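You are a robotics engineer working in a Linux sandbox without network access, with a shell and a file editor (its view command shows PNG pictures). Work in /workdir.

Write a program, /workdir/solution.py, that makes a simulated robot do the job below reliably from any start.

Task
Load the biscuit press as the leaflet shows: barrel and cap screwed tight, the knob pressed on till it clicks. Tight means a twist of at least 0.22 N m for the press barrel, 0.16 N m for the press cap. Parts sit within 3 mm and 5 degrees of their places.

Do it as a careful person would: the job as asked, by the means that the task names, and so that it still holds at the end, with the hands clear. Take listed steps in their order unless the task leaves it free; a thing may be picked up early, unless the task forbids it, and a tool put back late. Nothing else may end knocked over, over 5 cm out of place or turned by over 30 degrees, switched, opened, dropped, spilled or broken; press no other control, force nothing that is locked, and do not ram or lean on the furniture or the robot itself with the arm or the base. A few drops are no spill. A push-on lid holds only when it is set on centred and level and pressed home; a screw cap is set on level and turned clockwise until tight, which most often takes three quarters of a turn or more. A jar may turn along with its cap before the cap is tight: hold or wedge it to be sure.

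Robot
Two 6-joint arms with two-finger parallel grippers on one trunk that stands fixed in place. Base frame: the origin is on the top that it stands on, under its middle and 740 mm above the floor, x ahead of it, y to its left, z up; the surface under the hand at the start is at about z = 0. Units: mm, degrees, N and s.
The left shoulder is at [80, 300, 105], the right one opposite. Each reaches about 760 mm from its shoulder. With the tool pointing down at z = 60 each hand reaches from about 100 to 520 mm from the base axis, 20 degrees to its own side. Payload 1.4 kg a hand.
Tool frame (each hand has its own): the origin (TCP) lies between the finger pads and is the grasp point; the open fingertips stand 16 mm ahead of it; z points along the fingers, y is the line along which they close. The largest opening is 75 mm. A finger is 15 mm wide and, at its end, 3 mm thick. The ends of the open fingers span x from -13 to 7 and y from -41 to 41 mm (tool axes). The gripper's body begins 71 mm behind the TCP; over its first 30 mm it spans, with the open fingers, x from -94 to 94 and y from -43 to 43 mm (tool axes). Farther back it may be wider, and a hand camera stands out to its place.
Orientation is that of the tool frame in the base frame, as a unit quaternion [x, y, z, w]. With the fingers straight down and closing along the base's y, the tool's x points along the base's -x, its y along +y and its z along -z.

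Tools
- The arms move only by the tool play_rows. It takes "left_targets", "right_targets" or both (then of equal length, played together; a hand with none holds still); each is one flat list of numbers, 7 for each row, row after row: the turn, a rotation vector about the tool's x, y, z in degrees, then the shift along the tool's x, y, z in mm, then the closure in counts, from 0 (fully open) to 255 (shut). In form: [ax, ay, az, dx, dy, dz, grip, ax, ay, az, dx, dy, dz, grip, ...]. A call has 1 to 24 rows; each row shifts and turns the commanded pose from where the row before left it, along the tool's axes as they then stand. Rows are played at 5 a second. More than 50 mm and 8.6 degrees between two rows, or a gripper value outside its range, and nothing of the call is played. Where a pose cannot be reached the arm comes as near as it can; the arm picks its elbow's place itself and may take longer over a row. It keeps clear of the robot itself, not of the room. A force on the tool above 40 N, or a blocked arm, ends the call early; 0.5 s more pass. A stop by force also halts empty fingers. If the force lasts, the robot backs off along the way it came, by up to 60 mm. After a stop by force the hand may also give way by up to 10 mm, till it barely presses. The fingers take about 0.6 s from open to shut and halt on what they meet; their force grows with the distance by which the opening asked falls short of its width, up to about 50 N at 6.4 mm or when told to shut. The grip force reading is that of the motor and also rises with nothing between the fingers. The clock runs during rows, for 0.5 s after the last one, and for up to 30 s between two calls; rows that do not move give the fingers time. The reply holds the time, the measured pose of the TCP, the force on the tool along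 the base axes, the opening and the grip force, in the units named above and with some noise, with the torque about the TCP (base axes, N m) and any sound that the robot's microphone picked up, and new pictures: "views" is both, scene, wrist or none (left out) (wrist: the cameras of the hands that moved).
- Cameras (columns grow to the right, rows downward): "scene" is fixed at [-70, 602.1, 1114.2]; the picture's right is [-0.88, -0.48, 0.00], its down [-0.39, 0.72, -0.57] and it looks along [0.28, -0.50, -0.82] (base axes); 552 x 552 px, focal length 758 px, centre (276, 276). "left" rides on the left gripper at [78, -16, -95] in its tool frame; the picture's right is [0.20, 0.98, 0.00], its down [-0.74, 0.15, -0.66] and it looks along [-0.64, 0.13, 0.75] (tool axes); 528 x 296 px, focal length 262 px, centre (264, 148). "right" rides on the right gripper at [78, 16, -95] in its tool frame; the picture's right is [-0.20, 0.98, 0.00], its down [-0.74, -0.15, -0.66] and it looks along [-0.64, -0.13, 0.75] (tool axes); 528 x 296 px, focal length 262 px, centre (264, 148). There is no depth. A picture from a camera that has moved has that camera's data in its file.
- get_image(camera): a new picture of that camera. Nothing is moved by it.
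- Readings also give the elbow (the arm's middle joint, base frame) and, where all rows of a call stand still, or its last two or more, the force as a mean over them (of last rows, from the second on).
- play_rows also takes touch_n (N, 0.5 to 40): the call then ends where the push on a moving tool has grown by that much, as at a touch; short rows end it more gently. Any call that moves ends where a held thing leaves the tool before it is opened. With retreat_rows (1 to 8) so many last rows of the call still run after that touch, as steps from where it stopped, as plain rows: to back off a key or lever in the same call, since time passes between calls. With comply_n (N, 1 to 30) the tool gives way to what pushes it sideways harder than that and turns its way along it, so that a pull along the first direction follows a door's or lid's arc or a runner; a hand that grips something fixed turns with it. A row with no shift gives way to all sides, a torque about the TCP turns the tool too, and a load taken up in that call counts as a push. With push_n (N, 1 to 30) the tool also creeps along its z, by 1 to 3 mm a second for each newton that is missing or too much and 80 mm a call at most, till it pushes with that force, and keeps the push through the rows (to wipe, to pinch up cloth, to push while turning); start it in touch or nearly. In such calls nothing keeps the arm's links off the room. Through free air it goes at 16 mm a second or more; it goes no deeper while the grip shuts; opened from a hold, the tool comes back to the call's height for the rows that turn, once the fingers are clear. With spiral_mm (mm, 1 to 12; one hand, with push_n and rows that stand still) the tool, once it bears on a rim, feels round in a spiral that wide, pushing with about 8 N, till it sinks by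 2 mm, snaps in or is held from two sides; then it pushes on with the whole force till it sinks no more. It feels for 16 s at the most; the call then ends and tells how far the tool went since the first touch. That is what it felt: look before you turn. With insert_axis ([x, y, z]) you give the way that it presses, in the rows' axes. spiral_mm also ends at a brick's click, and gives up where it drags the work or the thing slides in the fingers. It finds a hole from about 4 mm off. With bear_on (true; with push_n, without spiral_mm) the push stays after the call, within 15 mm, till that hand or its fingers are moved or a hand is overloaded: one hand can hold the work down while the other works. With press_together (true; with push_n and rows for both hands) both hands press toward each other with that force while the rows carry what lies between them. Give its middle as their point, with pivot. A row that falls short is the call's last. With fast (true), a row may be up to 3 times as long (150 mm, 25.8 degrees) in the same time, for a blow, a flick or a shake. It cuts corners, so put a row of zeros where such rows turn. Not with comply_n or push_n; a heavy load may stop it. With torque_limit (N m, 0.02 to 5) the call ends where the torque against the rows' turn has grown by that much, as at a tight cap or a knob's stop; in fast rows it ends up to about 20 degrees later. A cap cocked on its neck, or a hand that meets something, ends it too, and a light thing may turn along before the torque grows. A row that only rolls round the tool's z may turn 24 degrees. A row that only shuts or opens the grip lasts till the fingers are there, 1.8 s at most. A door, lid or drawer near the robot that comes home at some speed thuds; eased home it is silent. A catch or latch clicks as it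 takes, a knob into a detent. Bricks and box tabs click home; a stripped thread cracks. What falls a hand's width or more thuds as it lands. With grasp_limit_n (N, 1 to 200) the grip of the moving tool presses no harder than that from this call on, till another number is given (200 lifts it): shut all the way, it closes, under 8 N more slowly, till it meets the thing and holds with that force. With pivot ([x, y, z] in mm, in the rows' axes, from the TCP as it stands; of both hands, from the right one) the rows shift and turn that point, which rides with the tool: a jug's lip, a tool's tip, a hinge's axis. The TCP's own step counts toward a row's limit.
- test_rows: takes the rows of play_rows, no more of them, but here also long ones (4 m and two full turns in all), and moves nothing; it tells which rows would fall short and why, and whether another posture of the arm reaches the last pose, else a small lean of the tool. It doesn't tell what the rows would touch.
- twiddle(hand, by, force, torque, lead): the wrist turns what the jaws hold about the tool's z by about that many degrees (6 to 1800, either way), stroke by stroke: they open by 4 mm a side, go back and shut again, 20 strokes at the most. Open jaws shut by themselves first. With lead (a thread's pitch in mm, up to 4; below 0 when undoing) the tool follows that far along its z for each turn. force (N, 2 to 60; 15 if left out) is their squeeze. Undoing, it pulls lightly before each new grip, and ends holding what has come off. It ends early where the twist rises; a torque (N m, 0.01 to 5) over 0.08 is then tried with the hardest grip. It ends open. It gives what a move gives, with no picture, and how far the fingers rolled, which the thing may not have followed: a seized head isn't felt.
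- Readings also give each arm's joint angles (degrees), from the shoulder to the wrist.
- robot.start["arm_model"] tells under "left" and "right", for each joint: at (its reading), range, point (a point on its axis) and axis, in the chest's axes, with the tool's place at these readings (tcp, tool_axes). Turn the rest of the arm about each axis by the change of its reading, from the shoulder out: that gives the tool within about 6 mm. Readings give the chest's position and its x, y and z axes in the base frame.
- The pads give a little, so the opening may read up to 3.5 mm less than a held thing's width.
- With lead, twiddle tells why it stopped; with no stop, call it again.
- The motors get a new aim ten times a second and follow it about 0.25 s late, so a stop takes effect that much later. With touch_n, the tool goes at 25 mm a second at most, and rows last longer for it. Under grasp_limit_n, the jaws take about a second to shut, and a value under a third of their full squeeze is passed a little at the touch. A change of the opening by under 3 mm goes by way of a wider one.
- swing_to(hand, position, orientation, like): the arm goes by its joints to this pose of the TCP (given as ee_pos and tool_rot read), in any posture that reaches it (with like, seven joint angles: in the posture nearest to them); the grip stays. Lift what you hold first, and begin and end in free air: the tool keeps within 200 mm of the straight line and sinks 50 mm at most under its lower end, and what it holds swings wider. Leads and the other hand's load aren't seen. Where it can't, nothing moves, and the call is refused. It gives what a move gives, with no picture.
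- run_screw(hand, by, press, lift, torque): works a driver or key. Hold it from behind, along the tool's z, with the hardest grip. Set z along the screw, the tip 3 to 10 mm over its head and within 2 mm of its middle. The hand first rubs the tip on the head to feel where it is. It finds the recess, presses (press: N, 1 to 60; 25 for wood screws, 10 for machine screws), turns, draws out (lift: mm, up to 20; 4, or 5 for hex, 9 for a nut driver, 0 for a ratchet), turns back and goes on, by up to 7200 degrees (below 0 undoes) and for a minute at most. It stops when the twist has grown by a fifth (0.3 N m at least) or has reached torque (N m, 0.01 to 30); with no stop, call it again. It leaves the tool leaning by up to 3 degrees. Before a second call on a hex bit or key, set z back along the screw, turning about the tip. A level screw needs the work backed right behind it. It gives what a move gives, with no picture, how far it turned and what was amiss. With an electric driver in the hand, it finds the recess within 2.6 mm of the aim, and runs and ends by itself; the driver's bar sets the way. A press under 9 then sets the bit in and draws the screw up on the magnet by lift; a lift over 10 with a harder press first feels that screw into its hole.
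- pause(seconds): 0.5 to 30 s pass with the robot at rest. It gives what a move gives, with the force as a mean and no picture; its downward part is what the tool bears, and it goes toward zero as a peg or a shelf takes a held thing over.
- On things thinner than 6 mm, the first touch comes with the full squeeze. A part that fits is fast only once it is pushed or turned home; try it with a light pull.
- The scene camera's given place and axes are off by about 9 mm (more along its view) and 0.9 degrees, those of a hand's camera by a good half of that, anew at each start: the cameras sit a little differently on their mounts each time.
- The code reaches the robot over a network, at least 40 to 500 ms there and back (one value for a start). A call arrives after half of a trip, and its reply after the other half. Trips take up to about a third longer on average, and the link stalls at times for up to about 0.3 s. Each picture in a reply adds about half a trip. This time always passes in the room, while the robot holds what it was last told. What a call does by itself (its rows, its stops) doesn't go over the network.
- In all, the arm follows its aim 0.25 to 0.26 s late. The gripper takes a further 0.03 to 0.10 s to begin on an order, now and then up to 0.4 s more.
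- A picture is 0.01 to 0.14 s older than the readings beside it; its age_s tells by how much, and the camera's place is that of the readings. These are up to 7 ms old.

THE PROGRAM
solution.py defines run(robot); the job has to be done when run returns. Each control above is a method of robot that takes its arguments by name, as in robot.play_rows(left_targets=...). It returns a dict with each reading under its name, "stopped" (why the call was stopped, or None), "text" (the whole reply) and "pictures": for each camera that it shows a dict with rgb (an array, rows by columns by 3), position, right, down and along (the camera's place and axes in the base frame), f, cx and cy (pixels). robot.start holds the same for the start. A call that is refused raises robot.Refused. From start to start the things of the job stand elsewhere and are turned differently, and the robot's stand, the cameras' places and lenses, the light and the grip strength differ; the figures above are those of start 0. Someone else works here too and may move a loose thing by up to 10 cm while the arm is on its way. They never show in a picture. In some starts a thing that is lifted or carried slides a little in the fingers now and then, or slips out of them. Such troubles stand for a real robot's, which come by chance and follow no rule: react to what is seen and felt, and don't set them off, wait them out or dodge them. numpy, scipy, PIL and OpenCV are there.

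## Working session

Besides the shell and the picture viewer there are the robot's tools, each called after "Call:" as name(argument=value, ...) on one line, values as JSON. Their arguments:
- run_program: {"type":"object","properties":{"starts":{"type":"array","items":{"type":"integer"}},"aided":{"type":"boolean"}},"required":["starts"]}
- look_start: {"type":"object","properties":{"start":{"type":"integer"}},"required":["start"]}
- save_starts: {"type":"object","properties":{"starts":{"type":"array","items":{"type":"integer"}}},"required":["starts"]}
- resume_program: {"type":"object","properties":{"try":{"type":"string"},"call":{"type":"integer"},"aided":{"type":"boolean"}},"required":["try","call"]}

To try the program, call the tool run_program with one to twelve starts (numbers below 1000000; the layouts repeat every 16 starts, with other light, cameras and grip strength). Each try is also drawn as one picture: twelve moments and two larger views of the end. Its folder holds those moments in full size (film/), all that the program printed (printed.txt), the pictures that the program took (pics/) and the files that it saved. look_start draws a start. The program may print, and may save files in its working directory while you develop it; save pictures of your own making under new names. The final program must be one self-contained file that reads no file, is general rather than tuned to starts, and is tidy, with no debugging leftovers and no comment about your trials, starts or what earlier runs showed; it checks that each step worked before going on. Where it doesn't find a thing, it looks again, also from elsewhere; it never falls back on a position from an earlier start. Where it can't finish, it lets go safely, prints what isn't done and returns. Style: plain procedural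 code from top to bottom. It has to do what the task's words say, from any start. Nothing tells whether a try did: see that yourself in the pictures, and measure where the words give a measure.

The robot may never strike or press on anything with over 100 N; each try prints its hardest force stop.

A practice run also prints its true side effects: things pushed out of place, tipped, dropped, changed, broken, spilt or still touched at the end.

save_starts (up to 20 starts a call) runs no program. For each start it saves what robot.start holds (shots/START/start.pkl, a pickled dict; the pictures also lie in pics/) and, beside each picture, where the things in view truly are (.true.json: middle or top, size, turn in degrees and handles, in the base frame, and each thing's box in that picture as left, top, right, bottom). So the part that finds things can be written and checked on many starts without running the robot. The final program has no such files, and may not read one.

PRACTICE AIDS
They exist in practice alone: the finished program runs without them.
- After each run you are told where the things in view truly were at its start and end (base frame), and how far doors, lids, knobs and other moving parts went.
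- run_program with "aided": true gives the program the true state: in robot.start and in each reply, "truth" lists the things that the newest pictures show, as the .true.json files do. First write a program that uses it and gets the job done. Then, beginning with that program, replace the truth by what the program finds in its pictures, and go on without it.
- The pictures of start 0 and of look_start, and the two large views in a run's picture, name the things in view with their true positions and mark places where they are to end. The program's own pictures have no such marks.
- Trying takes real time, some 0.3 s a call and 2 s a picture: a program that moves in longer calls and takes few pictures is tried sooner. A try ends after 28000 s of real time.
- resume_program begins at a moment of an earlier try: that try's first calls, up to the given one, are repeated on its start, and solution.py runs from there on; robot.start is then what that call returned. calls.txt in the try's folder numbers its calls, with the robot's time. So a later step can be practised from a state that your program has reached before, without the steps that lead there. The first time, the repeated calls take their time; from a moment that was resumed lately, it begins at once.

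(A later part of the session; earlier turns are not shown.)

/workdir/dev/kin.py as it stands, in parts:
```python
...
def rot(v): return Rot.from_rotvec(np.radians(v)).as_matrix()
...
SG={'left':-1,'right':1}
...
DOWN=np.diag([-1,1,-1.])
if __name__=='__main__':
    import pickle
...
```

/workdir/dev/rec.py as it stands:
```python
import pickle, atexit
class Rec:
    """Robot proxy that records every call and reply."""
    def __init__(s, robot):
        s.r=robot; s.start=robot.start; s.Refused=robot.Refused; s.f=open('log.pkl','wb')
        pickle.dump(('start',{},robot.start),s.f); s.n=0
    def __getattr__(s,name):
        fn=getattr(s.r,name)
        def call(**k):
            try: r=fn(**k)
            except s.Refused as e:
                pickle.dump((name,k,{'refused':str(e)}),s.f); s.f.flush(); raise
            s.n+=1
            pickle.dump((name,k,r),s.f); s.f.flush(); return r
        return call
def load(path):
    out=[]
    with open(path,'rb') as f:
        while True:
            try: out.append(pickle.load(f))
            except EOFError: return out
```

Call:
run_program(starts=[3,4,8], aided=true)

```text
start 3: the program ran to its end; ended at 100 s after 54 calls; force stops 0; side effects: none; picture: runs/004_start3/film.png
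truly, at the start (base frame, mm): press foot ring middle [243.0, 10.0, 15.0], turned 44.0 degrees; star disc middle [201.0, 213.0, 31.0], turned -98.0 degrees; plain dough roll middle [140.0, 60.0, 15.0], turned -176.0 degrees; cocoa dough roll middle [100.0, 178.0, 15.0], turned -32.0 degrees; press plunger middle [233.0, -136.0, 71.0], turned 47.0 degrees; press barrel middle [354.0, -27.0, 55.0], turned -19.0 degrees; press cap middle [246.0, -251.0, 12.0], turned -43.0 degrees; plunger knob middle [220.0, 303.0, 13.0], turned 15.0 degrees; dough board middle [269.0, 203.0, 15.0], turned -98.0 degrees; press parts board middle [255.0, -140.0, 9.0], turned -90.0 degrees; biscuit press leaflet middle [519.0, -7.0, 133.0], turned -92.0 degrees; cake feeding leaflet middle [464.0, 725.0, 133.0], turned -90.0 degrees
truly, at the end (base frame, mm): press foot ring middle [243.0, 10.0, 15.0], turned 44.0 degrees; star disc middle [201.0, 213.0, 31.0], turned -98.0 degrees; plain dough roll middle [140.0, 60.0, 15.0], turned -176.0 degrees; cocoa dough roll middle [100.0, 178.0, 15.0], turned -32.0 degrees; press plunger middle [233.0, -136.0, 71.0], turned 47.0 degrees; press barrel middle [354.0, -27.0, 55.0], turned -19.0 degrees; press cap middle [246.0, -251.0, 12.0], turned -43.0 degrees; plunger knob middle [220.0, 303.0, 13.0], turned 15.0 degrees; dough board middle [269.0, 203.0, 15.0], turned -98.0 degrees; press parts board middle [255.0, -140.0, 9.0], turned -90.0 degrees; biscuit press leaflet middle [519.0, -7.0, 133.0], turned -92.0 degrees; cake feeding leaflet middle [464.0, 725.0, 133.0], turned -90.0 degrees
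, -12.3, 0.0, 90.7, 81.6, 89.7, -0.2] None
(270, 200, 170, 5) 7
right [ 270 -200  170] [272.3, -198.8, 173.3] [25.5, -2.6, 0.0, 95.4, 81.6, 90.0, -0.2] None
(270, 200, 170, 5, 30) 7
right [ 270 -200  170] [269.7, -200.2, 167.4] [30.2, -3.6, 0.0, 97.9, 81.1, 90.4, -24.6] None
(270, 200, 170, 5, 60) 7
right [ 270 -200  170] [270.7, -200.1, 169.4] [34.5, -6.9, 0.0, 100.7, 81.2, 91.0, -51.2] None
(270, 200, 170, 5, 90) 6
right [ 270 -200  170] [270.3, -199.7, 170.8] [36.8, -11.2, 0.0, 104.4, 82.0, 90.9, -78.6] None
(270, 200, 170, 5, 0) 7
right [ 270 -200  170] [268.0, -200.4, 169.2] [25.6, -3.2, 0.0, 97.0, 81.2, 90.0, -0.3] None
(270, 200, 170, 5, -40) 7
right [ 270 -200  170] [271.5, -200.1, 170.3] [18.9, -4.5, 0.0, 98.1, 81.2, 89.3, 33.3] None
(270, 200, 170, 5, -80) 6
right [ 270 -200  170] [270.1, -199.2, 170.4] [14.9, -9.6, 0.0, 103.0, 81.7, 89.3, 69.5] None
(270, 200, 170, 5, 0) 7
right [ 270 -200  170] [268.8, -202.2, 169.7] [24.9, -3.3, 0.0, 96.9, 81.3, 89.7, 0.0] None
(300, 150, 250, 30) 15
right [ 300 -150  250] [298.5, -149.0, 249.4] [32.3, -9.4, 0.0, 86.1, 73.6, 90.2, 0.3] None
(300, 150, 200, 30) 26
right [ 300 -150  200] [302.2, -148.9, 201.7] [32.1, -13.2, 0.0, 101.0, 61.9, 90.2, 0.0] None
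(300, 150, 200, 30, 0, 20) 23
right [ 300 -150  200] [299.3, -150.7, 199.0] [45.1, -10.5, 0.0, 100.8, 64.7, 116.0, 12.7] None
(300, 150, 200, 30, 0, -20) 23
right [ 300 -150  200] [300.6, -150.5, 199.3] [18.9, -10.0, 0.0, 100.2, 64.9, 64.1, -12.8] None
(300, 100, 200, 45) 46
right [ 300 -100  200] [300.3, -99.9, 201.5] [39.7, -20.7, 0.0, 113.0, 42.7, 89.7, -0.2] None
(300, 60, 200, 60) 49
right [300 -60 200] [301.2, -60.1, 199.8] [44.9, -26.5, 0.0, 126.5, 19.9, 90.2, 0.3] None
(250, 60, 220, 30) 22
right [250 -60 220] [248.5, -61.2, 218.9] [52.0, -8.0, 0.0, 92.7, 65.2, 90.4, 0.0] None
(250, 60, 170, 10) 11
right [250 -60 170] [249.2, -58.5, 171.0] [51.9, 8.9, 0.0, 83.5, 77.5, 90.0, 0.2] None
(180, 100, 170, 10) 11
right [ 180 -100  170] [182.0, -97.5, 169.8] [58.9, -6.5, 0.0, 99.6, 76.9, 90.0, 0.2] None
(140, 120, 170, 10) 9
right [ 140 -120  170] [140.1, -121.2, 170.5] [65.8, -15.2, 0.0, 106.4, 78.7, 89.9, -0.2] None
(180, 200, 170, 10) 6
right [ 180 -200  170] [180.3, -199.3, 171.1] [40.1, -23.7, 0.0, 111.6, 81.7, 90.2, -0.1] None
(270, 200, 170, 5) 7
right [ 270 -200  170] [267.7, -201.3, 167.9] [25.5, -3.3, 0.0, 97.4, 81.1, 90.0, -0.2] None
(380, 300, 160, 10) 12
right [ 380 -300  160] [378.2, -301.2, 159.7] [-0.1, 11.8, 0.0, 82.7, 76.2, 90.2, -0.1] None

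start 4: the program ran to its end; ended at 98 s after 54 calls; force stops 0; side effects: none; picture: runs/004_start4/film.png
truly, at the start (base frame, mm): press foot ring middle [364.0, -15.0, 15.0], turned -78.0 degrees; star disc middle [280.0, 138.0, 31.0], turned -79.0 degrees; plain dough roll middle [492.0, 101.0, 21.0], turned 78.0 degrees; cocoa dough roll middle [456.0, -92.0, 15.0], turned 109.0 degrees; press plunger middle [207.0, -151.0, 53.0], turned -128.0 degrees; press barrel middle [386.0, -295.0, 55.0], turned 106.0 degrees; press cap middle [312.0, -132.0, 30.0], turned 78.0 degrees; plunger knob middle [264.0, -49.0, 13.0], turned 42.0 degrees; press parts board middle [355.0, -190.0, 9.0], turned -90.0 degrees; dough board middle [347.0, 151.0, 15.0], turned -79.0 degrees; apple juice pipette middle [380.0, 480.0, 37.0], turned -90.0 degrees; pipette rack middle [315.0, 480.0, 15.0], turned -90.0 degrees; biscuit press leaflet middle [615.0, -4.0, 133.0], turned -89.0 degrees; cake feeding leaflet middle [564.0, 675.0, 133.0], turned -90.0 degrees
truly, at the end (base frame, mm): press foot ring middle [364.0, -15.0, 15.0], turned -78.0 degrees; star disc middle [280.0, 138.0, 31.0], turned -79.0 degrees; plain dough roll middle [492.0, 101.0, 21.0], turned 78.0 degrees; cocoa dough roll middle [456.0, -92.0, 15.0], turned 109.0 degrees; press plunger middle [207.0, -151.0, 53.0], turned -128.0 degrees; press barrel middle [386.0, -295.0, 55.0], turned 106.0 degrees; press cap middle [312.0, -132.0, 30.0], turned 78.0 degrees; plunger knob middle [264.0, -49.0, 13.0], turned 42.0 degrees; press parts board middle [355.0, -190.0, 9.0], turned -90.0 degrees; apple juice pipette middle [380.0, 480.0, 37.0], turned -90.0 degrees; grape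 juice pipette middle [336.0, 479.0, 37.0], turned -90.0 degrees; dough board middle [347.0, 151.0, 15.0], turned -79.0 degrees; pipette rack middle [315.0, 480.0, 15.0], turned -90.0 degrees; four cup tin middle [315.0, 625.0, 14.0], turned -90.0 degrees; biscuit press leaflet middle [615.0, -4.0, 133.0], turned -89.0 degrees; cake feeding leaflet middle [564.0, 675.0, 133.0], turned -90.0 degrees
-12.0, 0.0, 90.7, 81.5, 89.5, -0.2] None
(270, 200, 170, 5) 7
right [ 270 -200  170] [270.7, -198.4, 172.4] [25.7, -3.0, 0.0, 96.0, 81.4, 90.0, 0.2] None
(270, 200, 170, 5, 30) 7
right [ 270 -200  170] [272.0, -199.8, 168.8] [30.1, -3.1, 0.0, 97.1, 81.3, 90.4, -25.1] None
(270, 200, 170, 5, 60) 7
right [ 270 -200  170] [271.2, -199.6, 169.7] [34.4, -6.7, 0.0, 100.5, 81.3, 90.8, -50.9] None
(270, 200, 170, 5, 90) 6
right [ 270 -200  170] [270.4, -199.4, 171.1] [36.9, -11.0, 0.0, 104.2, 82.0, 90.9, -78.5] None
(270, 200, 170, 5, 0) 7
right [ 270 -200  170] [267.1, -201.1, 167.7] [25.8, -3.3, 0.0, 97.4, 81.2, 90.2, -0.5] None
(270, 200, 170, 5, -40) 7
right [ 270 -200  170] [271.4, -200.6, 170.9] [18.8, -4.7, 0.0, 98.2, 81.2, 89.3, 33.3] None
(270, 200, 170, 5, -80) 6
right [ 270 -200  170] [271.0, -199.0, 170.5] [14.8, -9.7, 0.0, 103.1, 81.4, 89.2, 69.6] None
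(270, 200, 170, 5, 0) 7
right [ 270 -200  170] [268.4, -200.8, 169.7] [25.2, -2.8, 0.0, 96.5, 81.7, 89.7, 0.1] None
(300, 150, 250, 30) 15
right [ 300 -150  250] [299.6, -149.3, 249.7] [32.0, -9.3, 0.0, 86.0, 73.5, 89.8, 0.2] None
(300, 150, 200, 30) 26
right [ 300 -150  200] [301.1, -149.8, 201.9] [31.9, -13.4, 0.0, 101.1, 62.1, 89.8, -0.5] None
(300, 150, 200, 30, 0, 20) 23
right [ 300 -150  200] [301.2, -150.1, 199.2] [45.1, -10.4, 0.0, 100.8, 64.2, 116.3, 12.5] None
(300, 150, 200, 30, 0, -20) 23
right [ 300 -150  200] [298.0, -150.1, 199.0] [19.1, -10.9, 0.0, 101.1, 64.5, 64.4, -11.9] None
(300, 100, 200, 45) 46
right [ 300 -100  200] [300.2, -99.5, 201.9] [39.2, -20.3, 0.0, 112.3, 43.4, 88.7, -0.8] None
(300, 60, 200, 60) 49
right [300 -60 200] [302.0, -60.6, 199.0] [44.9, -26.2, 0.0, 126.4, 20.1, 90.4, -0.2] None
(250, 60, 220, 30) 22
right [250 -60 220] [247.8, -62.5, 218.5] [51.8, -8.4, 0.0, 93.1, 65.1, 90.4, 0.2] None
(250, 60, 170, 10) 11
right [250 -60 170] [250.8, -58.4, 169.7] [51.7, 8.7, 0.0, 84.0, 76.8, 89.9, -0.1] None
(180, 100, 170, 10) 11
right [ 180 -100  170] [177.9, -99.2, 169.9] [59.3, -7.1, 0.0, 100.1, 77.2, 89.8, 0.5] None
(140, 120, 170, 10) 9
right [ 140 -120  170] [139.6, -121.2, 171.2] [65.9, -15.1, 0.0, 106.1, 79.0, 89.8, -0.1] None
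(180, 200, 170, 10) 6
right [ 180 -200  170] [182.2, -196.5, 171.6] [40.3, -22.7, 0.0, 111.0, 81.6, 90.1, 0.3] None
(270, 200, 170, 5) 7
right [ 270 -200  170] [267.7, -201.8, 168.1] [25.4, -3.4, 0.0, 97.4, 81.0, 90.0, -0.3] None
(380, 300, 160, 10) 12
right [ 380 -300  160] [378.1, -301.8, 158.9] [-0.2, 11.5, 0.0, 83.2, 75.8, 90.1, -0.2] None

start 8: the program ran to its end; ended at 95 s after 54 calls; force stops 0; side effects: none; picture: runs/004_start8/film.png
truly, at the start (base frame, mm): press foot ring middle [315.0, -121.0, 15.0], turned 92.0 degrees; star disc middle [295.0, 88.0, 31.0], turned -100.0 degrees; plain dough roll middle [360.0, 76.0, 33.0], turned -83.0 degrees; cocoa dough roll middle [462.0, -145.0, 15.0], turned -15.0 degrees; press plunger middle [442.0, -391.0, 53.0], turned -8.0 degrees; press barrel middle [305.0, -430.0, 26.0], turned 170.0 degrees; press cap middle [259.0, -222.0, 25.0], turned -104.0 degrees; plunger knob middle [371.0, -11.0, 16.0], turned 39.0 degrees; press parts board middle [360.0, -287.0, 9.0], turned -100.0 degrees; apple juice pipette middle [380.0, 430.0, 37.0], turned -90.0 degrees; grape juice pipette middle [336.0, 429.0, 37.0], turned -90.0 degrees; pipette rack middle [315.0, 430.0, 15.0], turned -90.0 degrees; dough board middle [362.0, 75.0, 15.0], turned -100.0 degrees; four cup tin middle [315.0, 575.0, 14.0], turned -90.0 degrees; biscuit press leaflet middle [612.0, -22.0, 133.0], turned -90.0 degrees; cake feeding leaflet middle [564.0, 625.0, 133.0], turned -90.0 degrees
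truly, at the end (base frame, mm): press foot ring middle [315.0, -121.0, 15.0], turned 92.0 degrees; star disc middle [295.0, 88.0, 31.0], turned -100.0 degrees; plain dough roll middle [360.0, 76.0, 33.0], turned -83.0 degrees; cocoa dough roll middle [462.0, -145.0, 15.0], turned -15.0 degrees; press plunger middle [442.0, -391.0, 53.0], turned -8.0 degrees; press barrel middle [305.0, -430.0, 26.0], turned 170.0 degrees; press cap middle [259.0, -222.0, 25.0], turned -104.0 degrees; plunger knob middle [371.0, -11.0, 16.0], turned 39.0 degrees; press parts board middle [360.0, -287.0, 9.0], turned -100.0 degrees; apple juice pipette middle [380.0, 430.0, 37.0], turned -90.0 degrees; grape juice pipette middle [336.0, 429.0, 37.0], turned -90.0 degrees; pipette rack middle [315.0, 430.0, 15.0], turned -90.0 degrees; dough board middle [362.0, 75.0, 15.0], turned -100.0 degrees; four cup tin middle [315.0, 575.0, 14.0], turned -90.0 degrees; biscuit press leaflet middle [612.0, -22.0, 133.0], turned -90.0 degrees; cake feeding leaflet middle [564.0, 625.0, 133.0], turned -90.0 degrees
26.2, -13.0, 0.0, 91.7, 81.0, 90.4, 0.6] None
(270, 200, 170, 5) 7
right [ 270 -200  170] [274.1, -200.6, 173.6] [25.0, -2.5, 0.0, 95.2, 81.7, 90.1, -0.3] None
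(270, 200, 170, 5, 30) 7
right [ 270 -200  170] [271.8, -199.4, 169.5] [30.1, -2.9, 0.0, 96.8, 81.7, 90.2, -24.8] None
(270, 200, 170, 5, 60) 7
right [ 270 -200  170] [267.8, -200.8, 169.9] [34.6, -7.3, 0.0, 100.9, 81.6, 90.7, -51.1] None
(270, 200, 170, 5, 90) 6
right [ 270 -200  170] [270.5, -199.7, 170.7] [36.9, -11.2, 0.0, 104.4, 81.8, 91.0, -78.4] None
(270, 200, 170, 5, 0) 7
right [ 270 -200  170] [268.7, -200.5, 169.5] [25.9, -3.0, 0.0, 96.7, 81.4, 90.5, -0.5] None
(270, 200, 170, 5, -40) 7
right [ 270 -200  170] [271.7, -198.9, 168.9] [19.1, -4.2, 0.0, 98.2, 81.1, 89.4, 33.7] None
(270, 200, 170, 5, -80) 6
right [ 270 -200  170] [271.1, -201.4, 171.1] [14.2, -9.7, 0.0, 103.0, 81.6, 89.0, 68.8] None
(270, 200, 170, 5, 0) 7
right [ 270 -200  170] [267.2, -200.4, 170.1] [25.3, -3.3, 0.0, 96.9, 81.5, 89.7, 0.7] None
(300, 150, 250, 30) 15
right [ 300 -150  250] [301.8, -150.4, 248.3] [31.7, -9.1, 0.0, 86.2, 73.2, 89.8, -0.6] None
(300, 150, 200, 30) 26
right [ 300 -150  200] [298.6, -148.6, 202.8] [32.4, -14.0, 0.0, 101.4, 62.0, 90.0, 0.0] None
(300, 150, 200, 30, 0, 20) 23
right [ 300 -150  200] [299.6, -150.3, 199.2] [45.3, -10.7, 0.0, 101.1, 64.3, 116.2, 12.6] None
(300, 150, 200, 30, 0, -20) 23
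right [ 300 -150  200] [301.0, -149.1, 199.9] [19.1, -9.8, 0.0, 99.8, 65.0, 64.4, -12.1] None
(300, 100, 200, 45) 46
right [ 300 -100  200] [301.7, -101.3, 201.5] [39.2, -20.4, 0.0, 112.5, 43.2, 89.4, -0.5] None
(300, 60, 200, 60) 49
right [300 -60 200] [299.3, -60.0, 200.7] [45.2, -26.8, 0.0, 126.6, 20.2, 90.3, 0.3] None
(250, 60, 220, 30) 22
right [250 -60 220] [249.3, -61.0, 216.7] [51.9, -8.1, 0.0, 93.3, 64.6, 90.5, 0.0] None
(250, 60, 170, 10) 11
right [250 -60 170] [249.0, -58.9, 171.3] [51.9, 8.7, 0.0, 83.7, 77.4, 90.0, 0.1] None
(180, 100, 170, 10) 11
right [ 180 -100  170] [181.7, -96.9, 171.4] [59.0, -6.3, 0.0, 99.1, 77.3, 89.9, 0.0] None
(140, 120, 170, 10) 9
right [ 140 -120  170] [141.2, -121.9, 170.9] [65.4, -15.3, 0.0, 106.4, 78.7, 89.7, -0.5] None
(180, 200, 170, 10) 6
right [ 180 -200  170] [179.6, -200.4, 169.7] [40.2, -23.8, 0.0, 112.0, 81.6, 90.3, 0.2] None
(270, 200, 170, 5) 7
right [ 270 -200  170] [265.2, -200.5, 167.4] [26.0, -3.6, 0.0, 97.8, 81.1, 90.2, 0.4] None
(380, 300, 160, 10) 12
right [ 380 -300  160] [380.1, -299.8, 159.2] [0.2, 11.6, 0.0, 83.1, 75.4, 90.2, -0.2] None
```

```bash
cd /workdir/dev; cat > mont.py <<'EOF'
import sys,numpy as np,cv2
from rec import load
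def pics(run):
    out=[]
    for i,(n,k,r) in enumerate(load(f'/workdir/runs/{run}/log.pkl')):
        for c,p in (r.get('pictures') or {}).items(): out.append((i,c,p,r))
    return out
def montage(ims,cols,path,labels=None,scale=1):
    ims=[cv2.resize(np.ascontiguousarray(i),None,fx=scale,fy=scale,interpolation=cv2.INTER_CUBIC if scale>1 else cv2.INTER_AREA) for i in ims]
    h=max(i.shape[0] for i in ims);w=max(i.shape[1] for i in ims)
    rows=(len(ims)+cols-1)//cols
    W=np.zeros((rows*h,cols*w,3),np.uint8)
    for j,i in enumerate(ims):
        i=i.copy()
        if labels: cv2.putText(i,str(labels[j]),(4,14),0,0.5,(0,255,0),1)
        W[j//cols*h:j//cols*h+i.shape[0],j%cols*w:j%cols*w+i.shape[1]]=i
    cv2.imwrite(path,W[:,:,::-1])
if __name__=='__main__':
    P=pics(sys.argv[1]); idx=eval(sys.argv[2]); cols=int(sys.argv[3]) if len(sys.argv)>3 else 3
    sc=float(sys.argv[4]) if len(sys.argv)>4 else 1
    montage([P[i][2]['rgb'] for i in idx],cols,'/tmp/m.png',[f'{i} c{P[i][0]} {P[i][1]}' for i in idx],sc)
EOF
python3 mont.py 004_start3 "[3,5,7,8,12,17,21,23,25,36,48,51]"
```

```text
(no output)
```

View /tmp/m.png

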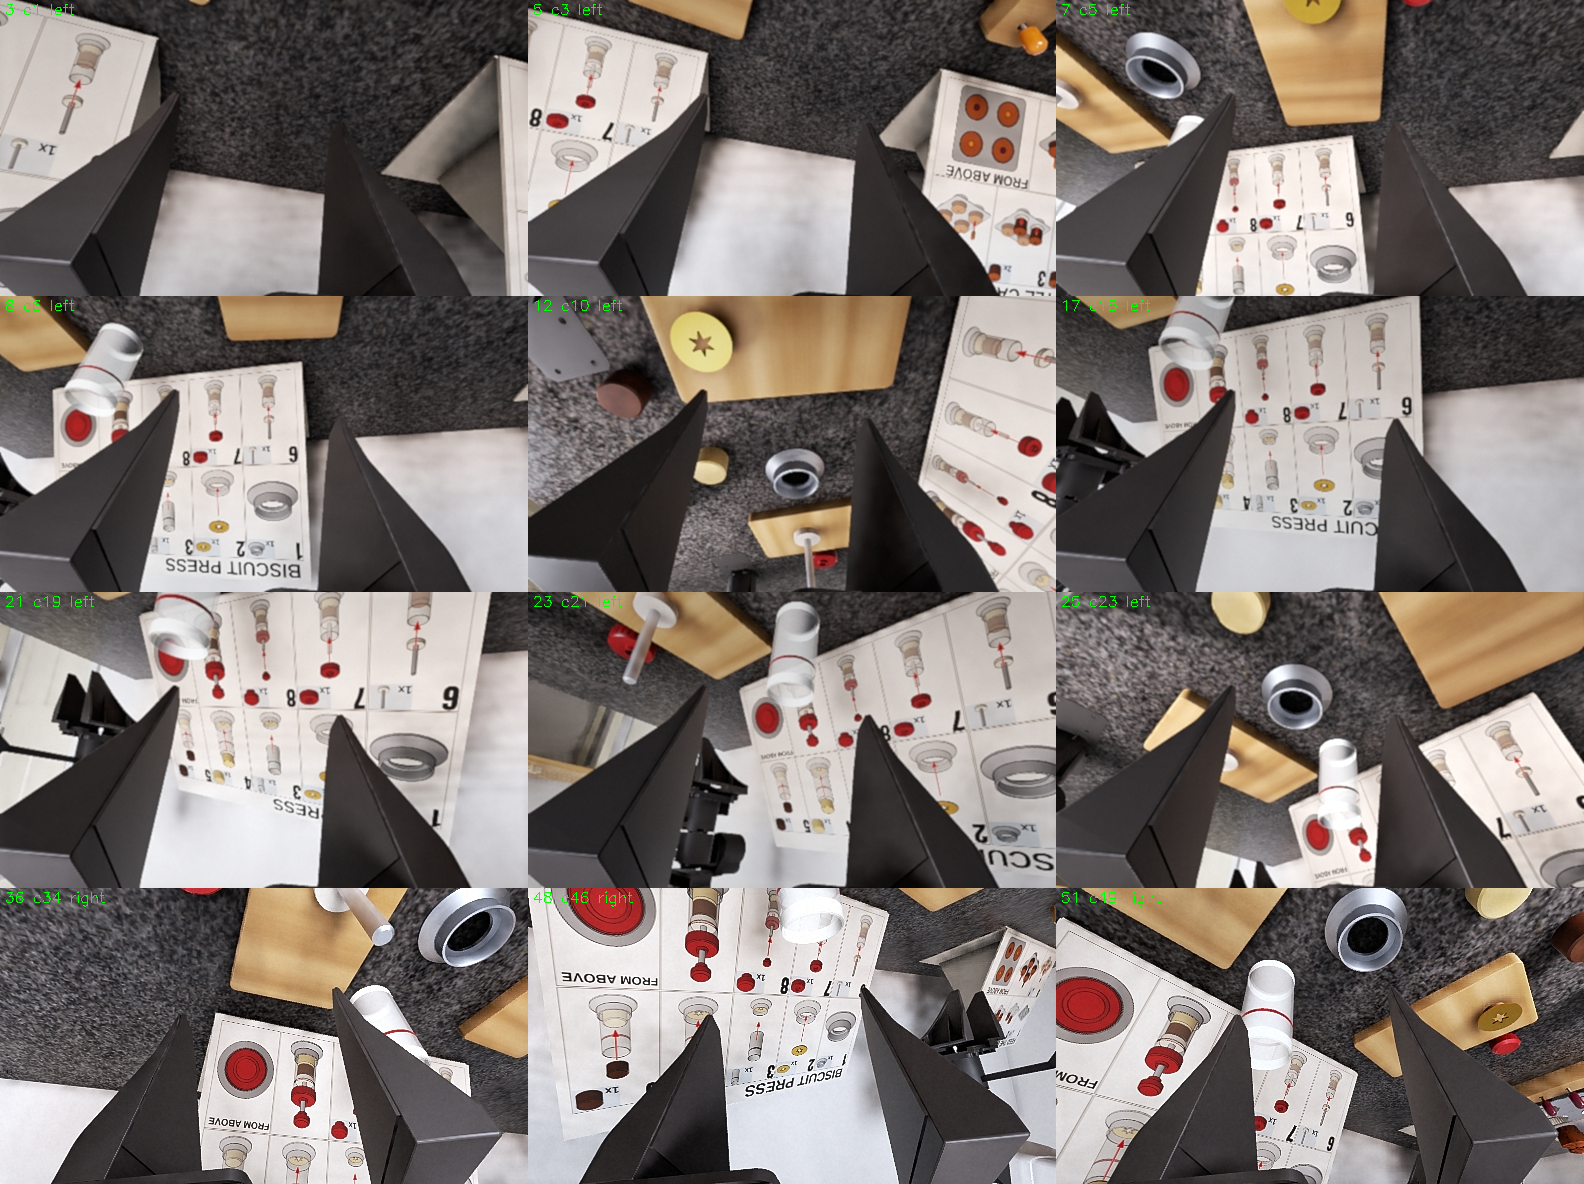

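```bash
cd /workdir/dev; cat > tab0.py <<'EOF'
import numpy as np, cv2, sys, time, pickle
from scipy.spatial.transform import Rotation as Rot
from scipy.optimize import least_squares
from mont import *
np.set_printoptions(precision=2,suppress=True,linewidth=170)
X0,Y0,NX,NY=-60,-620,760,1240
def ortho(n): return Rot.from_matrix(n).as_matrix()
def campose(p): return np.array(p['position'],float), ortho(np.array([p['right'],p['down'],p['along']]).T)
def Kof(p): return np.array([[p['f'],0,p['cx']-0.5],[0,p['f'],p['cy']-0.5],[0,0,1]])
def Hmap(K,c,R): # map pixel (col=y,row=x) -> image
    A=np.array([[0,1,X0-c[0]],[1,0,Y0-c[1]],[0,0,-c[2]]])
    return K@R.T@A
def granite(rgb):
    f=rgb.astype(np.float32); g=np.log(f.mean(2)+8)
    b=cv2.GaussianBlur(f,(0,0),1.5)
    sat=(b.max(2)-b.min(2))/(b.max(2)+15)
    hp=cv2.GaussianBlur(g,(0,0),0.9)-cv2.GaussianBlur(g,(0,0),2.5)
    e=cv2.medianBlur(np.clip(np.abs(hp)*2000,0,255).astype(np.uint8),9)/2000
    m=(sat<0.25)&(b.mean(2)<150)&(e>0.008)
    m=cv2.morphologyEx(m.astype(np.uint8),cv2.MORPH_OPEN,np.ones((11,11),np.uint8))
    return g,m
def rect(v):
    H=Hmap(v['K'],v['c'],v['R'])
    g=cv2.warpPerspective(v['g'],H,(NY,NX),flags=cv2.INTER_LINEAR|cv2.WARP_INVERSE_MAP,borderMode=cv2.BORDER_REPLICATE)
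    m=cv2.warpPerspective(v['m'],H,(NY,NX),flags=cv2.INTER_NEAREST|cv2.WARP_INVERSE_MAP)
    xs=X0+np.arange(NX)[:,None]-v['c'][0];ys=Y0+np.arange(NY)[None]-v['c'][1]
    dep=xs*v['R'][0,2]+ys*v['R'][1,2]-v['c'][2]*v['R'][2,2]
    m=(m*(dep>0)*(xs**2+ys**2<(1.7*v['c'][2])**2)).astype(np.float32)
    a=cv2.GaussianBlur(g*m,(0,0),1.0)/(cv2.GaussianBlur(m,(0,0),1.0)+1e-3)-cv2.GaussianBlur(g*m,(0,0),4)/(cv2.GaussianBlur(m,(0,0),4)+1e-3)
    a*=m
    e=np.sqrt(cv2.GaussianBlur(a*a,(0,0),8)/(cv2.GaussianBlur(m,(0,0),8)+1e-3))+1e-3
    v['t']=np.clip(a/e,-2.5,2.5).astype(np.float16);v['tm']=m.astype(np.uint8);v['H']=H
def match(a,b,S,h=16,step=24):
    ok=cv2.blur((a['tm']&b['tm']).astype(np.float32),(2*h+1,2*h+1))
    A=a['t'].astype(np.float32);B=b['t'].astype(np.float32);out=[]
    for i in range(h+S,NX-h-S,step):
        for j in np.arange(h+S,NY-h-S,step)[ok[i,h+S:NY-h-S:step]>0.85]:
            r=cv2.matchTemplate(B[i-h-S:i+h+S+1,j-h-S:j+h+S+1],A[i-h:i+h+1,j-h:j+h+1],cv2.TM_CCORR)/(2*h+1)**2
            _,mx,_,(u,w)=cv2.minMaxLoc(r)
            if mx>0.42 and 0<u<2*S and 0<w<2*S:
                du=0.5*(r[w,u-1]-r[w,u+1])/(r[w,u-1]-2*mx+r[w,u+1]);dw=0.5*(r[w-1,u]-r[w+1,u])/(r[w-1,u]-2*mx+r[w+1,u])
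                out.append((j,i,j+u+du-S,i+w+dw-S,mx))
    if len(out)<6: return None
    o=np.array(out)
    Hh,inl=cv2.findHomography(o[:,:2],o[:,2:4],cv2.RANSAC,2.0)
    if Hh is None or inl.sum()<7: return None
    o=o[inl.ravel()>0]
    def ray(v,uv):
        p=np.c_[uv,np.ones(len(uv))]@v['H'].T; p=p/p[:,2:]; return p@np.linalg.inv(v['K']).T
    return ray(a,o[:,:2]),ray(b,o[:,2:4]),o[:,4].mean()
def hit(c,R,r):
    d=r@R.T; return c[:2]-d[:,:2]*(c[2]/d[:,2:])
def ba(V,M):
    n=len(V)
    def poses(x):
        x=x.reshape(n,6); return [(v['c0']+x[i,:3],Rot.from_rotvec(np.radians(x[i,3:])).as_matrix()@v['R0']) for i,v in enumerate(V)]
    x=np.concatenate([np.r_[v['c']-v['c0'],Rot.from_matrix(v['R']@v['R0'].T).as_rotvec(degrees=True)] for v in V])
    for it in range(8):
        P=poses(x);Hs=np.diag(np.tile([1/10**2]*3+[1/4**2]*3,n));g=Hs@x;allr=[]
        for i,j,ra,rb in M:
            Js=[];pts=[]
            for k,r in ((i,ra),(j,rb)):
                c,R=P[k];d=r@R.T;s=-c[2]/d[:,2];w=d*s[:,None];pts.append(c[:2]+w[:,:2])
                Pm=np.zeros((len(r),2,3));Pm[:,0,0]=Pm[:,1,1]=1;Pm[:,:,2]=-d[:,:2]/d[:,2:]
                Sk=np.stack([np.cross(e,w) for e in np.eye(3)],2)*np.pi/180
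                Js.append(np.concatenate([Pm,Pm@Sk],2))
            e=pts[0]-pts[1];nr=np.linalg.norm(e,axis=1);allr.append(nr)
            w=1/(0.3**2+nr**2) if it>1 else 1/(0.3**2+nr)
            J=np.concatenate([Js[0],-Js[1]],2);idx=np.r_[i*6:i*6+6,j*6:j*6+6]
            Hs[np.ix_(idx,idx)]+=np.einsum('n,nai,naj->ij',w,J,J);g[idx]+=np.einsum('n,nai,na->i',w,J,e)
        x=x-np.linalg.solve(Hs,g)
    C=np.linalg.inv(Hs)
    for k,(v,(c,R)) in enumerate(zip(V,poses(x))): v['c'],v['R']=c,R; v['nm']=sum(len(m[2]) for m in M if k in m[:2])
    print('median resid',np.median(np.concatenate(allr)),len(M))
if __name__=='__main__':
    run=sys.argv[1];V=[]
    for i,c,p,r in pics(run):
        if c=='scene': continue
        v=dict(i=i,cam=c,K=Kof(p),q=np.delete(r[c+'_joint angles'],2),tp=np.array(r[c+'_ee_pos']),tq=r[c+'_tool_rot']);v['c0'],v['R0']=campose(p);v['c'],v['R']=v['c0'],v['R0']
        v['g'],v['m']=granite(p['rgb']);V.append(v)
    for S in (50,12,4):
        t=time.time()
        for v in V: rect(v)
        M=[]
        for i in range(len(V)):
            ov=[((V[i]['tm'][::4,::4]&V[j]['tm'][::4,::4]).sum()*16,j) for j in range(len(V)) if j>i]
            for o,j in sorted(ov)[::-1][:(8 if S>20 else 25)]:
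                if o<6000: break
                m=match(V[i],V[j],S)
                if m: M.append((i,j,m[0],m[1]))
        ba(V,M);print(time.time()-t)
    for v in V:
        Rt=Rot.from_quat(v['tq']).as_matrix();dR=v['R']@v['R0'].T
        if len(sys.argv)>2: print(v['i'],v['cam'][0],v['nm'],v['q'].round(),'dtcp',(v['c']+dR@(v['tp']-v['c0'])-v['tp']).round(1),'rot(tool)',Rt.T@Rot.from_matrix(dR).as_rotvec(degrees=True))
    acc=sum(v['t'].astype(np.float32) for v in V)/(sum(v['tm'].astype(np.float32) for v in V)+0.01)
    cv2.imwrite('/tmp/mos.png',np.clip(128+60*acc,0,255)[::-1,::-1])
    pickle.dump(([{k:w for k,w in v.items() if k not in('g','m','t','tm')} for v in V],M),open(f'/tmp/ba_{run}.pkl','wb'))
EOF
python3 tab0.py 004_start3 v
```

```text
median resid 0.09032074988001004 341
18.09440541267395
median resid 0.07273704812594045 672
25.405089139938354
median resid 0.07436889180693826 696
22.08033013343811
0 r 1126 [ 0. 26. 75. 80. 90.  0.] dtcp [ -8.4  18.2 -11.9] rot(tool) [-1.16  0.14 -1.57]
0 l 1127 [ 0. 26. 73. 82. 90.  0.] dtcp [ -6.4 -12.1 -17.8] rot(tool) [ 0.13  1.93 -1.94]
1 l 1187 [-0. 12. 83. 76. 90.  0.] dtcp [ -5.2 -12.7 -19.9] rot(tool) [ 0.1   2.18 -1.93]
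2 l 1267 [ 0. -2. 88. 78. 90.  0.] dtcp [ -2.3 -12.5 -21.8] rot(tool) [ 0.11  2.09 -2.01]
3 l 1399 [  0. -17.  94.  83.  90.  -0.] dtcp [  1.5 -12.4 -23.3] rot(tool) [ 0.09  2.04 -2.01]
4 l 1469 [  8. -28. 107.  86.  90.   0.] dtcp [  5.2 -11.  -22.4] rot(tool) [-0.11  1.91 -2.15]
5 l 1428 [ 30. -25. 106.  84.  90.   1.] dtcp [  6.9  -8.7 -22.2] rot(tool) [-0.38  2.   -2.05]
6 l 1414 [ 25. -12.  90.  82.  90.  -0.] dtcp [  2.9  -8.4 -23.3] rot(tool) [-0.3   2.09 -1.81]
7 l 1476 [25. -3. 96. 81. 90.  0.] dtcp [  1.9  -7.5 -20.2] rot(tool) [-0.28  2.   -1.95]
8 l 1396 [ 30.  -3.  97.  81.  90. -25.] dtcp [  0.3 -11.  -20.4] rot(tool) [ 0.86  2.   -2.13]
9 l 918 [ 34.  -7. 100.  82.  91. -51.] dtcp [ -3.5 -14.2 -21. ] rot(tool) [ 1.91  1.52 -2.09]
10 l 818 [ 37. -12. 105.  82.  91. -79.] dtcp [ -9.  -14.6 -22.4] rot(tool) [ 2.72  0.52 -2.07]
11 l 1505 [26. -3. 97. 81. 90. -0.] dtcp [  1.9  -7.6 -20.2] rot(tool) [-0.28  2.03 -1.82]
12 l 1243 [19. -4. 98. 82. 89. 34.] dtcp [  0.2  -0.5 -21.3] rot(tool) [-1.49  1.19 -1.94]
13 l 902 [ 14. -10. 103.  82.  89.  69.] dtcp [ -6.5   2.8 -22.4] rot(tool) [-2.21 -0.03 -1.92]
14 l 1510 [25. -3. 96. 81. 90.  0.] dtcp [  2.1  -6.8 -20.3] rot(tool) [-0.26  2.   -2.14]
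15 l 497 [32. -9. 86. 74. 90.  0.] dtcp [  2.9  -5.9 -24.2] rot(tool) [-0.45  2.2  -1.92]
16 l 576 [ 32. -13. 101.  62.  90.  -0.] dtcp [  3.   -6.2 -21.9] rot(tool) [-0.38  2.25 -1.79]
17 l 177 [ 45. -11. 101.  65. 116.  13.] dtcp [  5.8  -1.1 -18.7] rot(tool) [-0.97  1.69 -0.63]
18 l 475 [ 19. -10. 101.  64.  64. -12.] dtcp [  0.4 -12.1 -21.2] rot(tool) [ 0.13  1.92 -2.94]
19 l 0 [ 40. -20. 113.  43.  89.  -0.] dtcp [ 0. -0.  0.] rot(tool) [0. 0. 0.]
20 l 0 [ 45. -26. 126.  20.  90.   0.] dtcp [ 0. -0.  0.] rot(tool) [0. 0. 0.]
21 l 35 [52. -8. 92. 66. 90. -0.] dtcp [  6.   -2.9 -23.4] rot(tool) [-0.75  2.35 -1.81]
22 l 675 [52.  8. 84. 77. 90. -0.] dtcp [  5.3  -0.8 -21.4] rot(tool) [-0.63  2.25 -1.95]
23 l 887 [ 59.  -7. 100.  77.  90.   0.] dtcp [  9.6  -3.2 -21.6] rot(tool) [-0.71  2.34 -2.  ]
24 l 772 [ 66. -15. 106.  79.  90.   0.] dtcp [ 11.9  -5.2 -21.4] rot(tool) [-0.79  2.47 -2.03]
25 l 1399 [ 40. -24. 112.  82.  90.  -0.] dtcp [  8.1  -8.6 -20.9] rot(tool) [-0.49  2.05 -1.79]
26 l 1491 [26. -3. 97. 81. 90. -0.] dtcp [  2.   -8.1 -20.2] rot(tool) [-0.22  1.94 -1.82]
27 l 1126 [-0. 12. 83. 76. 90.  0.] dtcp [ -5.3 -12.3 -19.6] rot(tool) [ 0.13  2.16 -1.89]
28 r 1104 [ 0. 12. 83. 76. 90.  0.] dtcp [ -7.5  18.9 -13.3] rot(tool) [-1.19  0.27 -1.66]
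29 r 1190 [-0. -2. 89. 78. 90.  0.] dtcp [ -4.5  18.8 -14.7] rot(tool) [-1.15  0.24 -1.68]
30 r 1350 [  0. -17.  94.  83.  90.   0.] dtcp [ -1.1  18.1 -16.3] rot(tool) [-1.14  0.14 -1.52]
31 r 1302 [  8. -29. 107.  87.  90.  -0.] dtcp [  2.3  17.7 -15.7] rot(tool) [-1.03  0.08 -1.46]
32 r 1633 [ 30. -25. 106.  84.  90.   0.] dtcp [  0.2  16.  -15.6] rot(tool) [-0.86  0.25 -1.49]
33 r 1438 [ 26. -12.  91.  82.  90.  -0.] dtcp [ -3.6  15.5 -16.7] rot(tool) [-0.98  0.34 -1.75]
34 r 1506 [26. -3. 95. 82. 90. -0.] dtcp [ -4.2  14.9 -14.9] rot(tool) [-0.95  0.29 -1.61]
35 r 1014 [ 30.  -4.  98.  81.  90. -25.] dtcp [ -6.3  16.  -15.4] rot(tool) [-0.98  0.16 -1.38]
36 r 682 [ 34.  -7. 101.  81.  91. -51.] dtcp [ -9.5  16.6 -15.8] rot(tool) [-0.96 -0.04 -1.4 ]
37 r 517 [ 37. -11. 104.  82.  91. -79.] dtcp [-12.9  15.5 -16.5] rot(tool) [-0.85 -0.21 -1.37]
38 r 1510 [26. -3. 97. 81. 90. -0.] dtcp [ -4.   15.1 -14.8] rot(tool) [-0.92  0.25 -1.7 ]
39 r 1109 [19. -4. 98. 81. 89. 33.] dtcp [ -3.1  11.1 -14.5] rot(tool) [-0.75  0.43 -1.68]
40 r 958 [ 15. -10. 103.  82.  89.  70.] dtcp [ -4.5   6.8 -14.8] rot(tool) [-0.6   0.48 -1.64]
41 r 1461 [25. -3. 97. 81. 90.  0.] dtcp [ -3.7  14.3 -14.8] rot(tool) [-0.85  0.27 -1.42]
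42 r 268 [32. -9. 86. 74. 90.  0.] dtcp [ -5.   13.  -16.5] rot(tool) [-0.88  0.55 -1.69]
43 r 375 [ 32. -13. 101.  62.  90.   0.] dtcp [ -5.6  13.6 -14. ] rot(tool) [-0.98  0.52 -1.84]
44 r 185 [ 45. -10. 101.  65. 116.  13.] dtcp [ -3.7  10.7 -14.9] rot(tool) [-0.86  0.57 -1.83]
45 r 274 [ 19. -10. 100.  65.  64. -13.] dtcp [ -6.5  15.2 -12.7] rot(tool) [-0.91  0.38 -1.66]
46 r 0 [ 40. -21. 113.  43.  90.  -0.] dtcp [-0. -0.  0.] rot(tool) [0. 0. 0.]
47 r 0 [ 45. -26. 126.  20.  90.   0.] dtcp [0. 0. 0.] rot(tool) [0. 0. 0.]
48 r 333 [52. -8. 93. 65. 90.  0.] dtcp [ -4.3   9.1 -16.2] rot(tool) [-0.81  0.76 -1.75]
49 r 830 [52.  9. 84. 78. 90.  0.] dtcp [ -5.4   8.5 -15.5] rot(tool) [-0.74  0.68 -1.73]
50 r 947 [ 59.  -6. 100.  77.  90.   0.] dtcp [ -1.8   9.9 -15.7] rot(tool) [-0.69  0.67 -1.48]
51 r 847 [ 66. -15. 106.  79.  90.  -0.] dtcp [ -0.3  11.2 -15.7] rot(tool) [-0.63  0.67 -1.45]
52 r 1111 [ 40. -24. 112.  82.  90.  -0.] dtcp [ -0.6  15.6 -15. ] rot(tool) [-0.79  0.34 -1.71]
53 r 1487 [26. -3. 97. 81. 90. -0.] dtcp [ -3.9  15.1 -14.8] rot(tool) [-0.91  0.25 -1.7 ]
54 r 1118 [-0. 12. 83. 76. 90. -0.] dtcp [ -7.6  18.5 -13.1] rot(tool) [-1.2   0.23 -1.66][ WARN:0@69.062] global loadsave.cpp:1063 imwrite_ Unsupported depth image for selected encoder is fallbacked to CV_8U.
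```

View /tmp/mos.png

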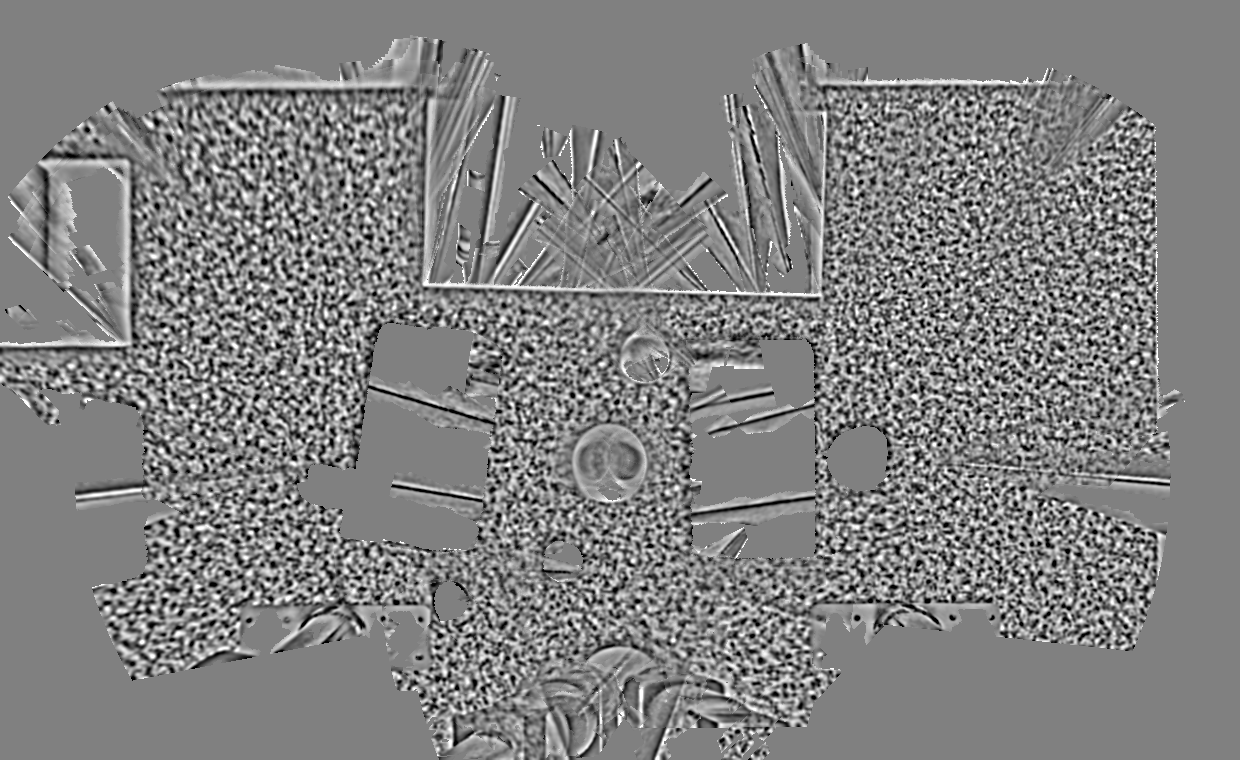

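```bash
cd /workdir/dev; python3 - <<'EOF'
s=open('tab0.py').read()
s=s.replace("J=np.concatenate([Js[0],-Js[1]],2);idx","J=np.concatenate([Js[0],-Js[1]],2);hh=P[i][0][2]+P[j][0][2];J[:,:,2]-=e/hh;J[:,:,8]-=e/hh;idx")
open('tab0.py','w').write(s)
EOF
cat >> kin.py <<'EOF'
def fk(h,q,frames=False):
    s=SG[h]
    P=np.array([[60,0,0],[80,0,105],[80,0,369],[325,0,429],[325,0,355],[325,0,355.]])+[0,-300*s,0]
    A=np.array([[0,0,s],[0,1,0],[0,1,0],[0,1,0],[-s,0,0],[0,0,-s]],float)
    d=np.asarray(q)-[0,0,90,90,90,0]
    R=np.eye(3);t=np.zeros(3);F=[]
    for i in range(6):
        F.append((R@P[i]+t,R@A[i]))
        E=rot(A[i]*d[i]); t=t+R@(P[i]-E@P[i]); R=R@E
    p=R@np.array([281,-300*s,188.7])+t
    return (p,R@DOWN,F) if frames else (p,R@DOWN)
EOF
(python3 tab0.py 004_start3 | tail -2; python3 tab0.py 004_start4 | tail -2) 2>/dev/null & python3 tab0.py 004_start8 2>/dev/null| tail -2; wait
cat > fit0.py <<'EOF'
import pickle,sys,numpy as np
from kin import *
from scipy.optimize import least_squares
np.set_printoptions(precision=2,suppress=True,linewidth=170)
for run in ('004_start3','004_start4','004_start8'):
    V,M=pickle.load(open(f'/tmp/ba_{run}.pkl','rb'))
    V=[v for v in V if v['nm']>150]
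    for v in V:
        p,R=fk(v['cam'],v['q']); v['mt']=R.T@(v['c0']-p); v['mR']=R.T@v['R0']
    mt={h:np.mean([v['mt'] for v in V if v['cam']==h],0) for h in SG}
    mR={h:Rot.from_matrix([v['mR'] for v in V if v['cam']==h]).mean().as_matrix() for h in SG}
    if run.endswith('3'): print(mt,[np.array2string(m.T,precision=4) for m in mR.values()],np.std([v['mt'] for v in V if v['cam']=='left'],0))
    def res(x,out=False):
        r=[];G=rot([0,0,x[2]])
        for v in V:
            h=v['cam'];y=x[4:22] if h=='left' else x[22:40]
            p,R,F=fk(h,v['q'],True)
            com=p+R@[-40,0,-110]
            tq=np.array([np.cross(com-a,[0,0,-1])@b for a,b in F])/300
            p,R=fk(h,v['q']+y[:6]+y[12:18]*tq)
            c=p+R@(mt[h]+y[6:9]);Rc=R@rot(y[9:12])@mR[h]
            cm=G@(v['c']*(1+x[3]/100))+[x[0],x[1],0]
            r.append(np.r_[(c-cm)/0.5,Rot.from_matrix(Rc@(G@v['R']).T).as_rotvec(degrees=True)/0.12])
        if out: return np.array(r)*([.5]*3+[.12]*3)
        pr=np.array([2]*6+[3]*3+[.4]*3+[1]*6)
        return np.r_[np.ravel(r),x[4:22]/pr,x[22:40]/pr]
    s=least_squares(res,np.zeros(40));x=s.x;sd=np.sqrt(np.diag(np.linalg.inv(s.jac.T@s.jac)))
    print(run,'gauge',x[:4],sd[:4])
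    for k in (4,22): print('  off',x[k:k+6],'mount',x[k+6:k+12],'comp',x[k+12:k+18])
    print('  sd ',sd[4:10],sd[10:16],sd[16:22])
    r=res(x,True);print('  rms',r.std(0),'max',np.abs(r).max(0))
EOF
python3 fit0.py
```

```text
median resid 0.07458346932758922 686
25.34294056892395
median resid 0.07142494294870737 892
32.919758558273315
median resid 0.08951752555648232 871
32.74216604232788
{'left': array([ 77.64, -16.15, -95.1 ]), 'right': array([ 77.62,  16.09, -94.07])} ['[[ 0.2024  0.9793 -0.0019]\n [-0.7386  0.1513 -0.6569]\n [-0.643   0.1344  0.754 ]]', '[[-0.2032  0.9791 -0.0015]\n [-0.7374 -0.1541 -0.6576]\n [-0.6441 -0.1325  0.7534]]'] [0.15 0.16 0.14]
004_start3 gauge [ 0.21  0.1   0.65 -0.4 ] [0.21 0.19 0.04 0.06]
  off [-0.8  -0.51  0.59  1.77  0.63  1.69] mount [-5.84  3.3   5.74  0.42 -0.44 -0.16] comp [-0.    0.27  0.47  1.08 -0.34  0.08]
  off [ 0.76 -0.54 -0.25 -0.12 -0.49 -1.39] mount [-2.18  2.04  0.15 -0.46  0.25 -0.14] comp [-0.    0.27  0.82  0.69 -0.03  0.06]
  sd  [0.07 0.13 0.46 0.16 0.05 0.38] [0.25 0.79 0.65 0.05 0.06 0.38] [1.   0.11 0.43 0.36 0.74 1.  ]
  rms [0.41 0.23 0.36 0.24 0.09 0.13] max [1.19 0.47 0.81 0.65 0.27 0.25]
004_start4 gauge [-10.37  14.06  -0.11   0.72] [0.21 0.19 0.04 0.06]
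  off [-2.04 -0.59  0.32  2.94 -0.03 -1.97] mount [ 5.    1.69 -5.42 -0.23  0.05 -0.01] comp [ 0.    0.32  0.78  1.2  -0.34  0.08]
  off [ 1.68 -0.56  0.08 -0.49  0.38  4.15] mount [ 4.73  2.33  3.32  0.31 -0.18  0.1 ] comp [-0.    0.33  0.04  1.02  1.26  0.11]
  sd  [0.07 0.13 0.43 0.15 0.05 0.38] [0.25 0.86 0.63 0.05 0.06 0.38] [1.   0.11 0.41 0.34 0.75 1.  ]
  rms [0.38 0.28 0.28 0.23 0.1  0.12] max [1.28 0.94 0.95 0.78 0.29 0.28]
004_start8 gauge [ 7.06  8.93 -1.86 -1.71] [0.21 0.19 0.04 0.06]
  off [ 0.33 -0.23 -0.95 -1.66  0.72 -1.29] mount [-7.99 -1.77  3.13 -0.16  0.16  0.16] comp [ 0.    0.1   1.21  0.47 -0.16  0.04]
  off [-0.03 -0.18 -1.49 -1.42  0.79  4.44] mount [ 1.7   3.72 -1.48  0.34  0.31  0.04] comp [ 0.   -0.02  2.16  0.21 -1.02  0.02]
  sd  [0.07 0.13 0.43 0.15 0.06 0.38] [0.26 0.78 0.63 0.05 0.05 0.38] [1.   0.11 0.4  0.34 0.74 1.  ]
  rms [0.41 0.26 0.7  0.34 0.13 0.14] max [1.28 0.75 1.68 0.77 0.47 0.32]
```

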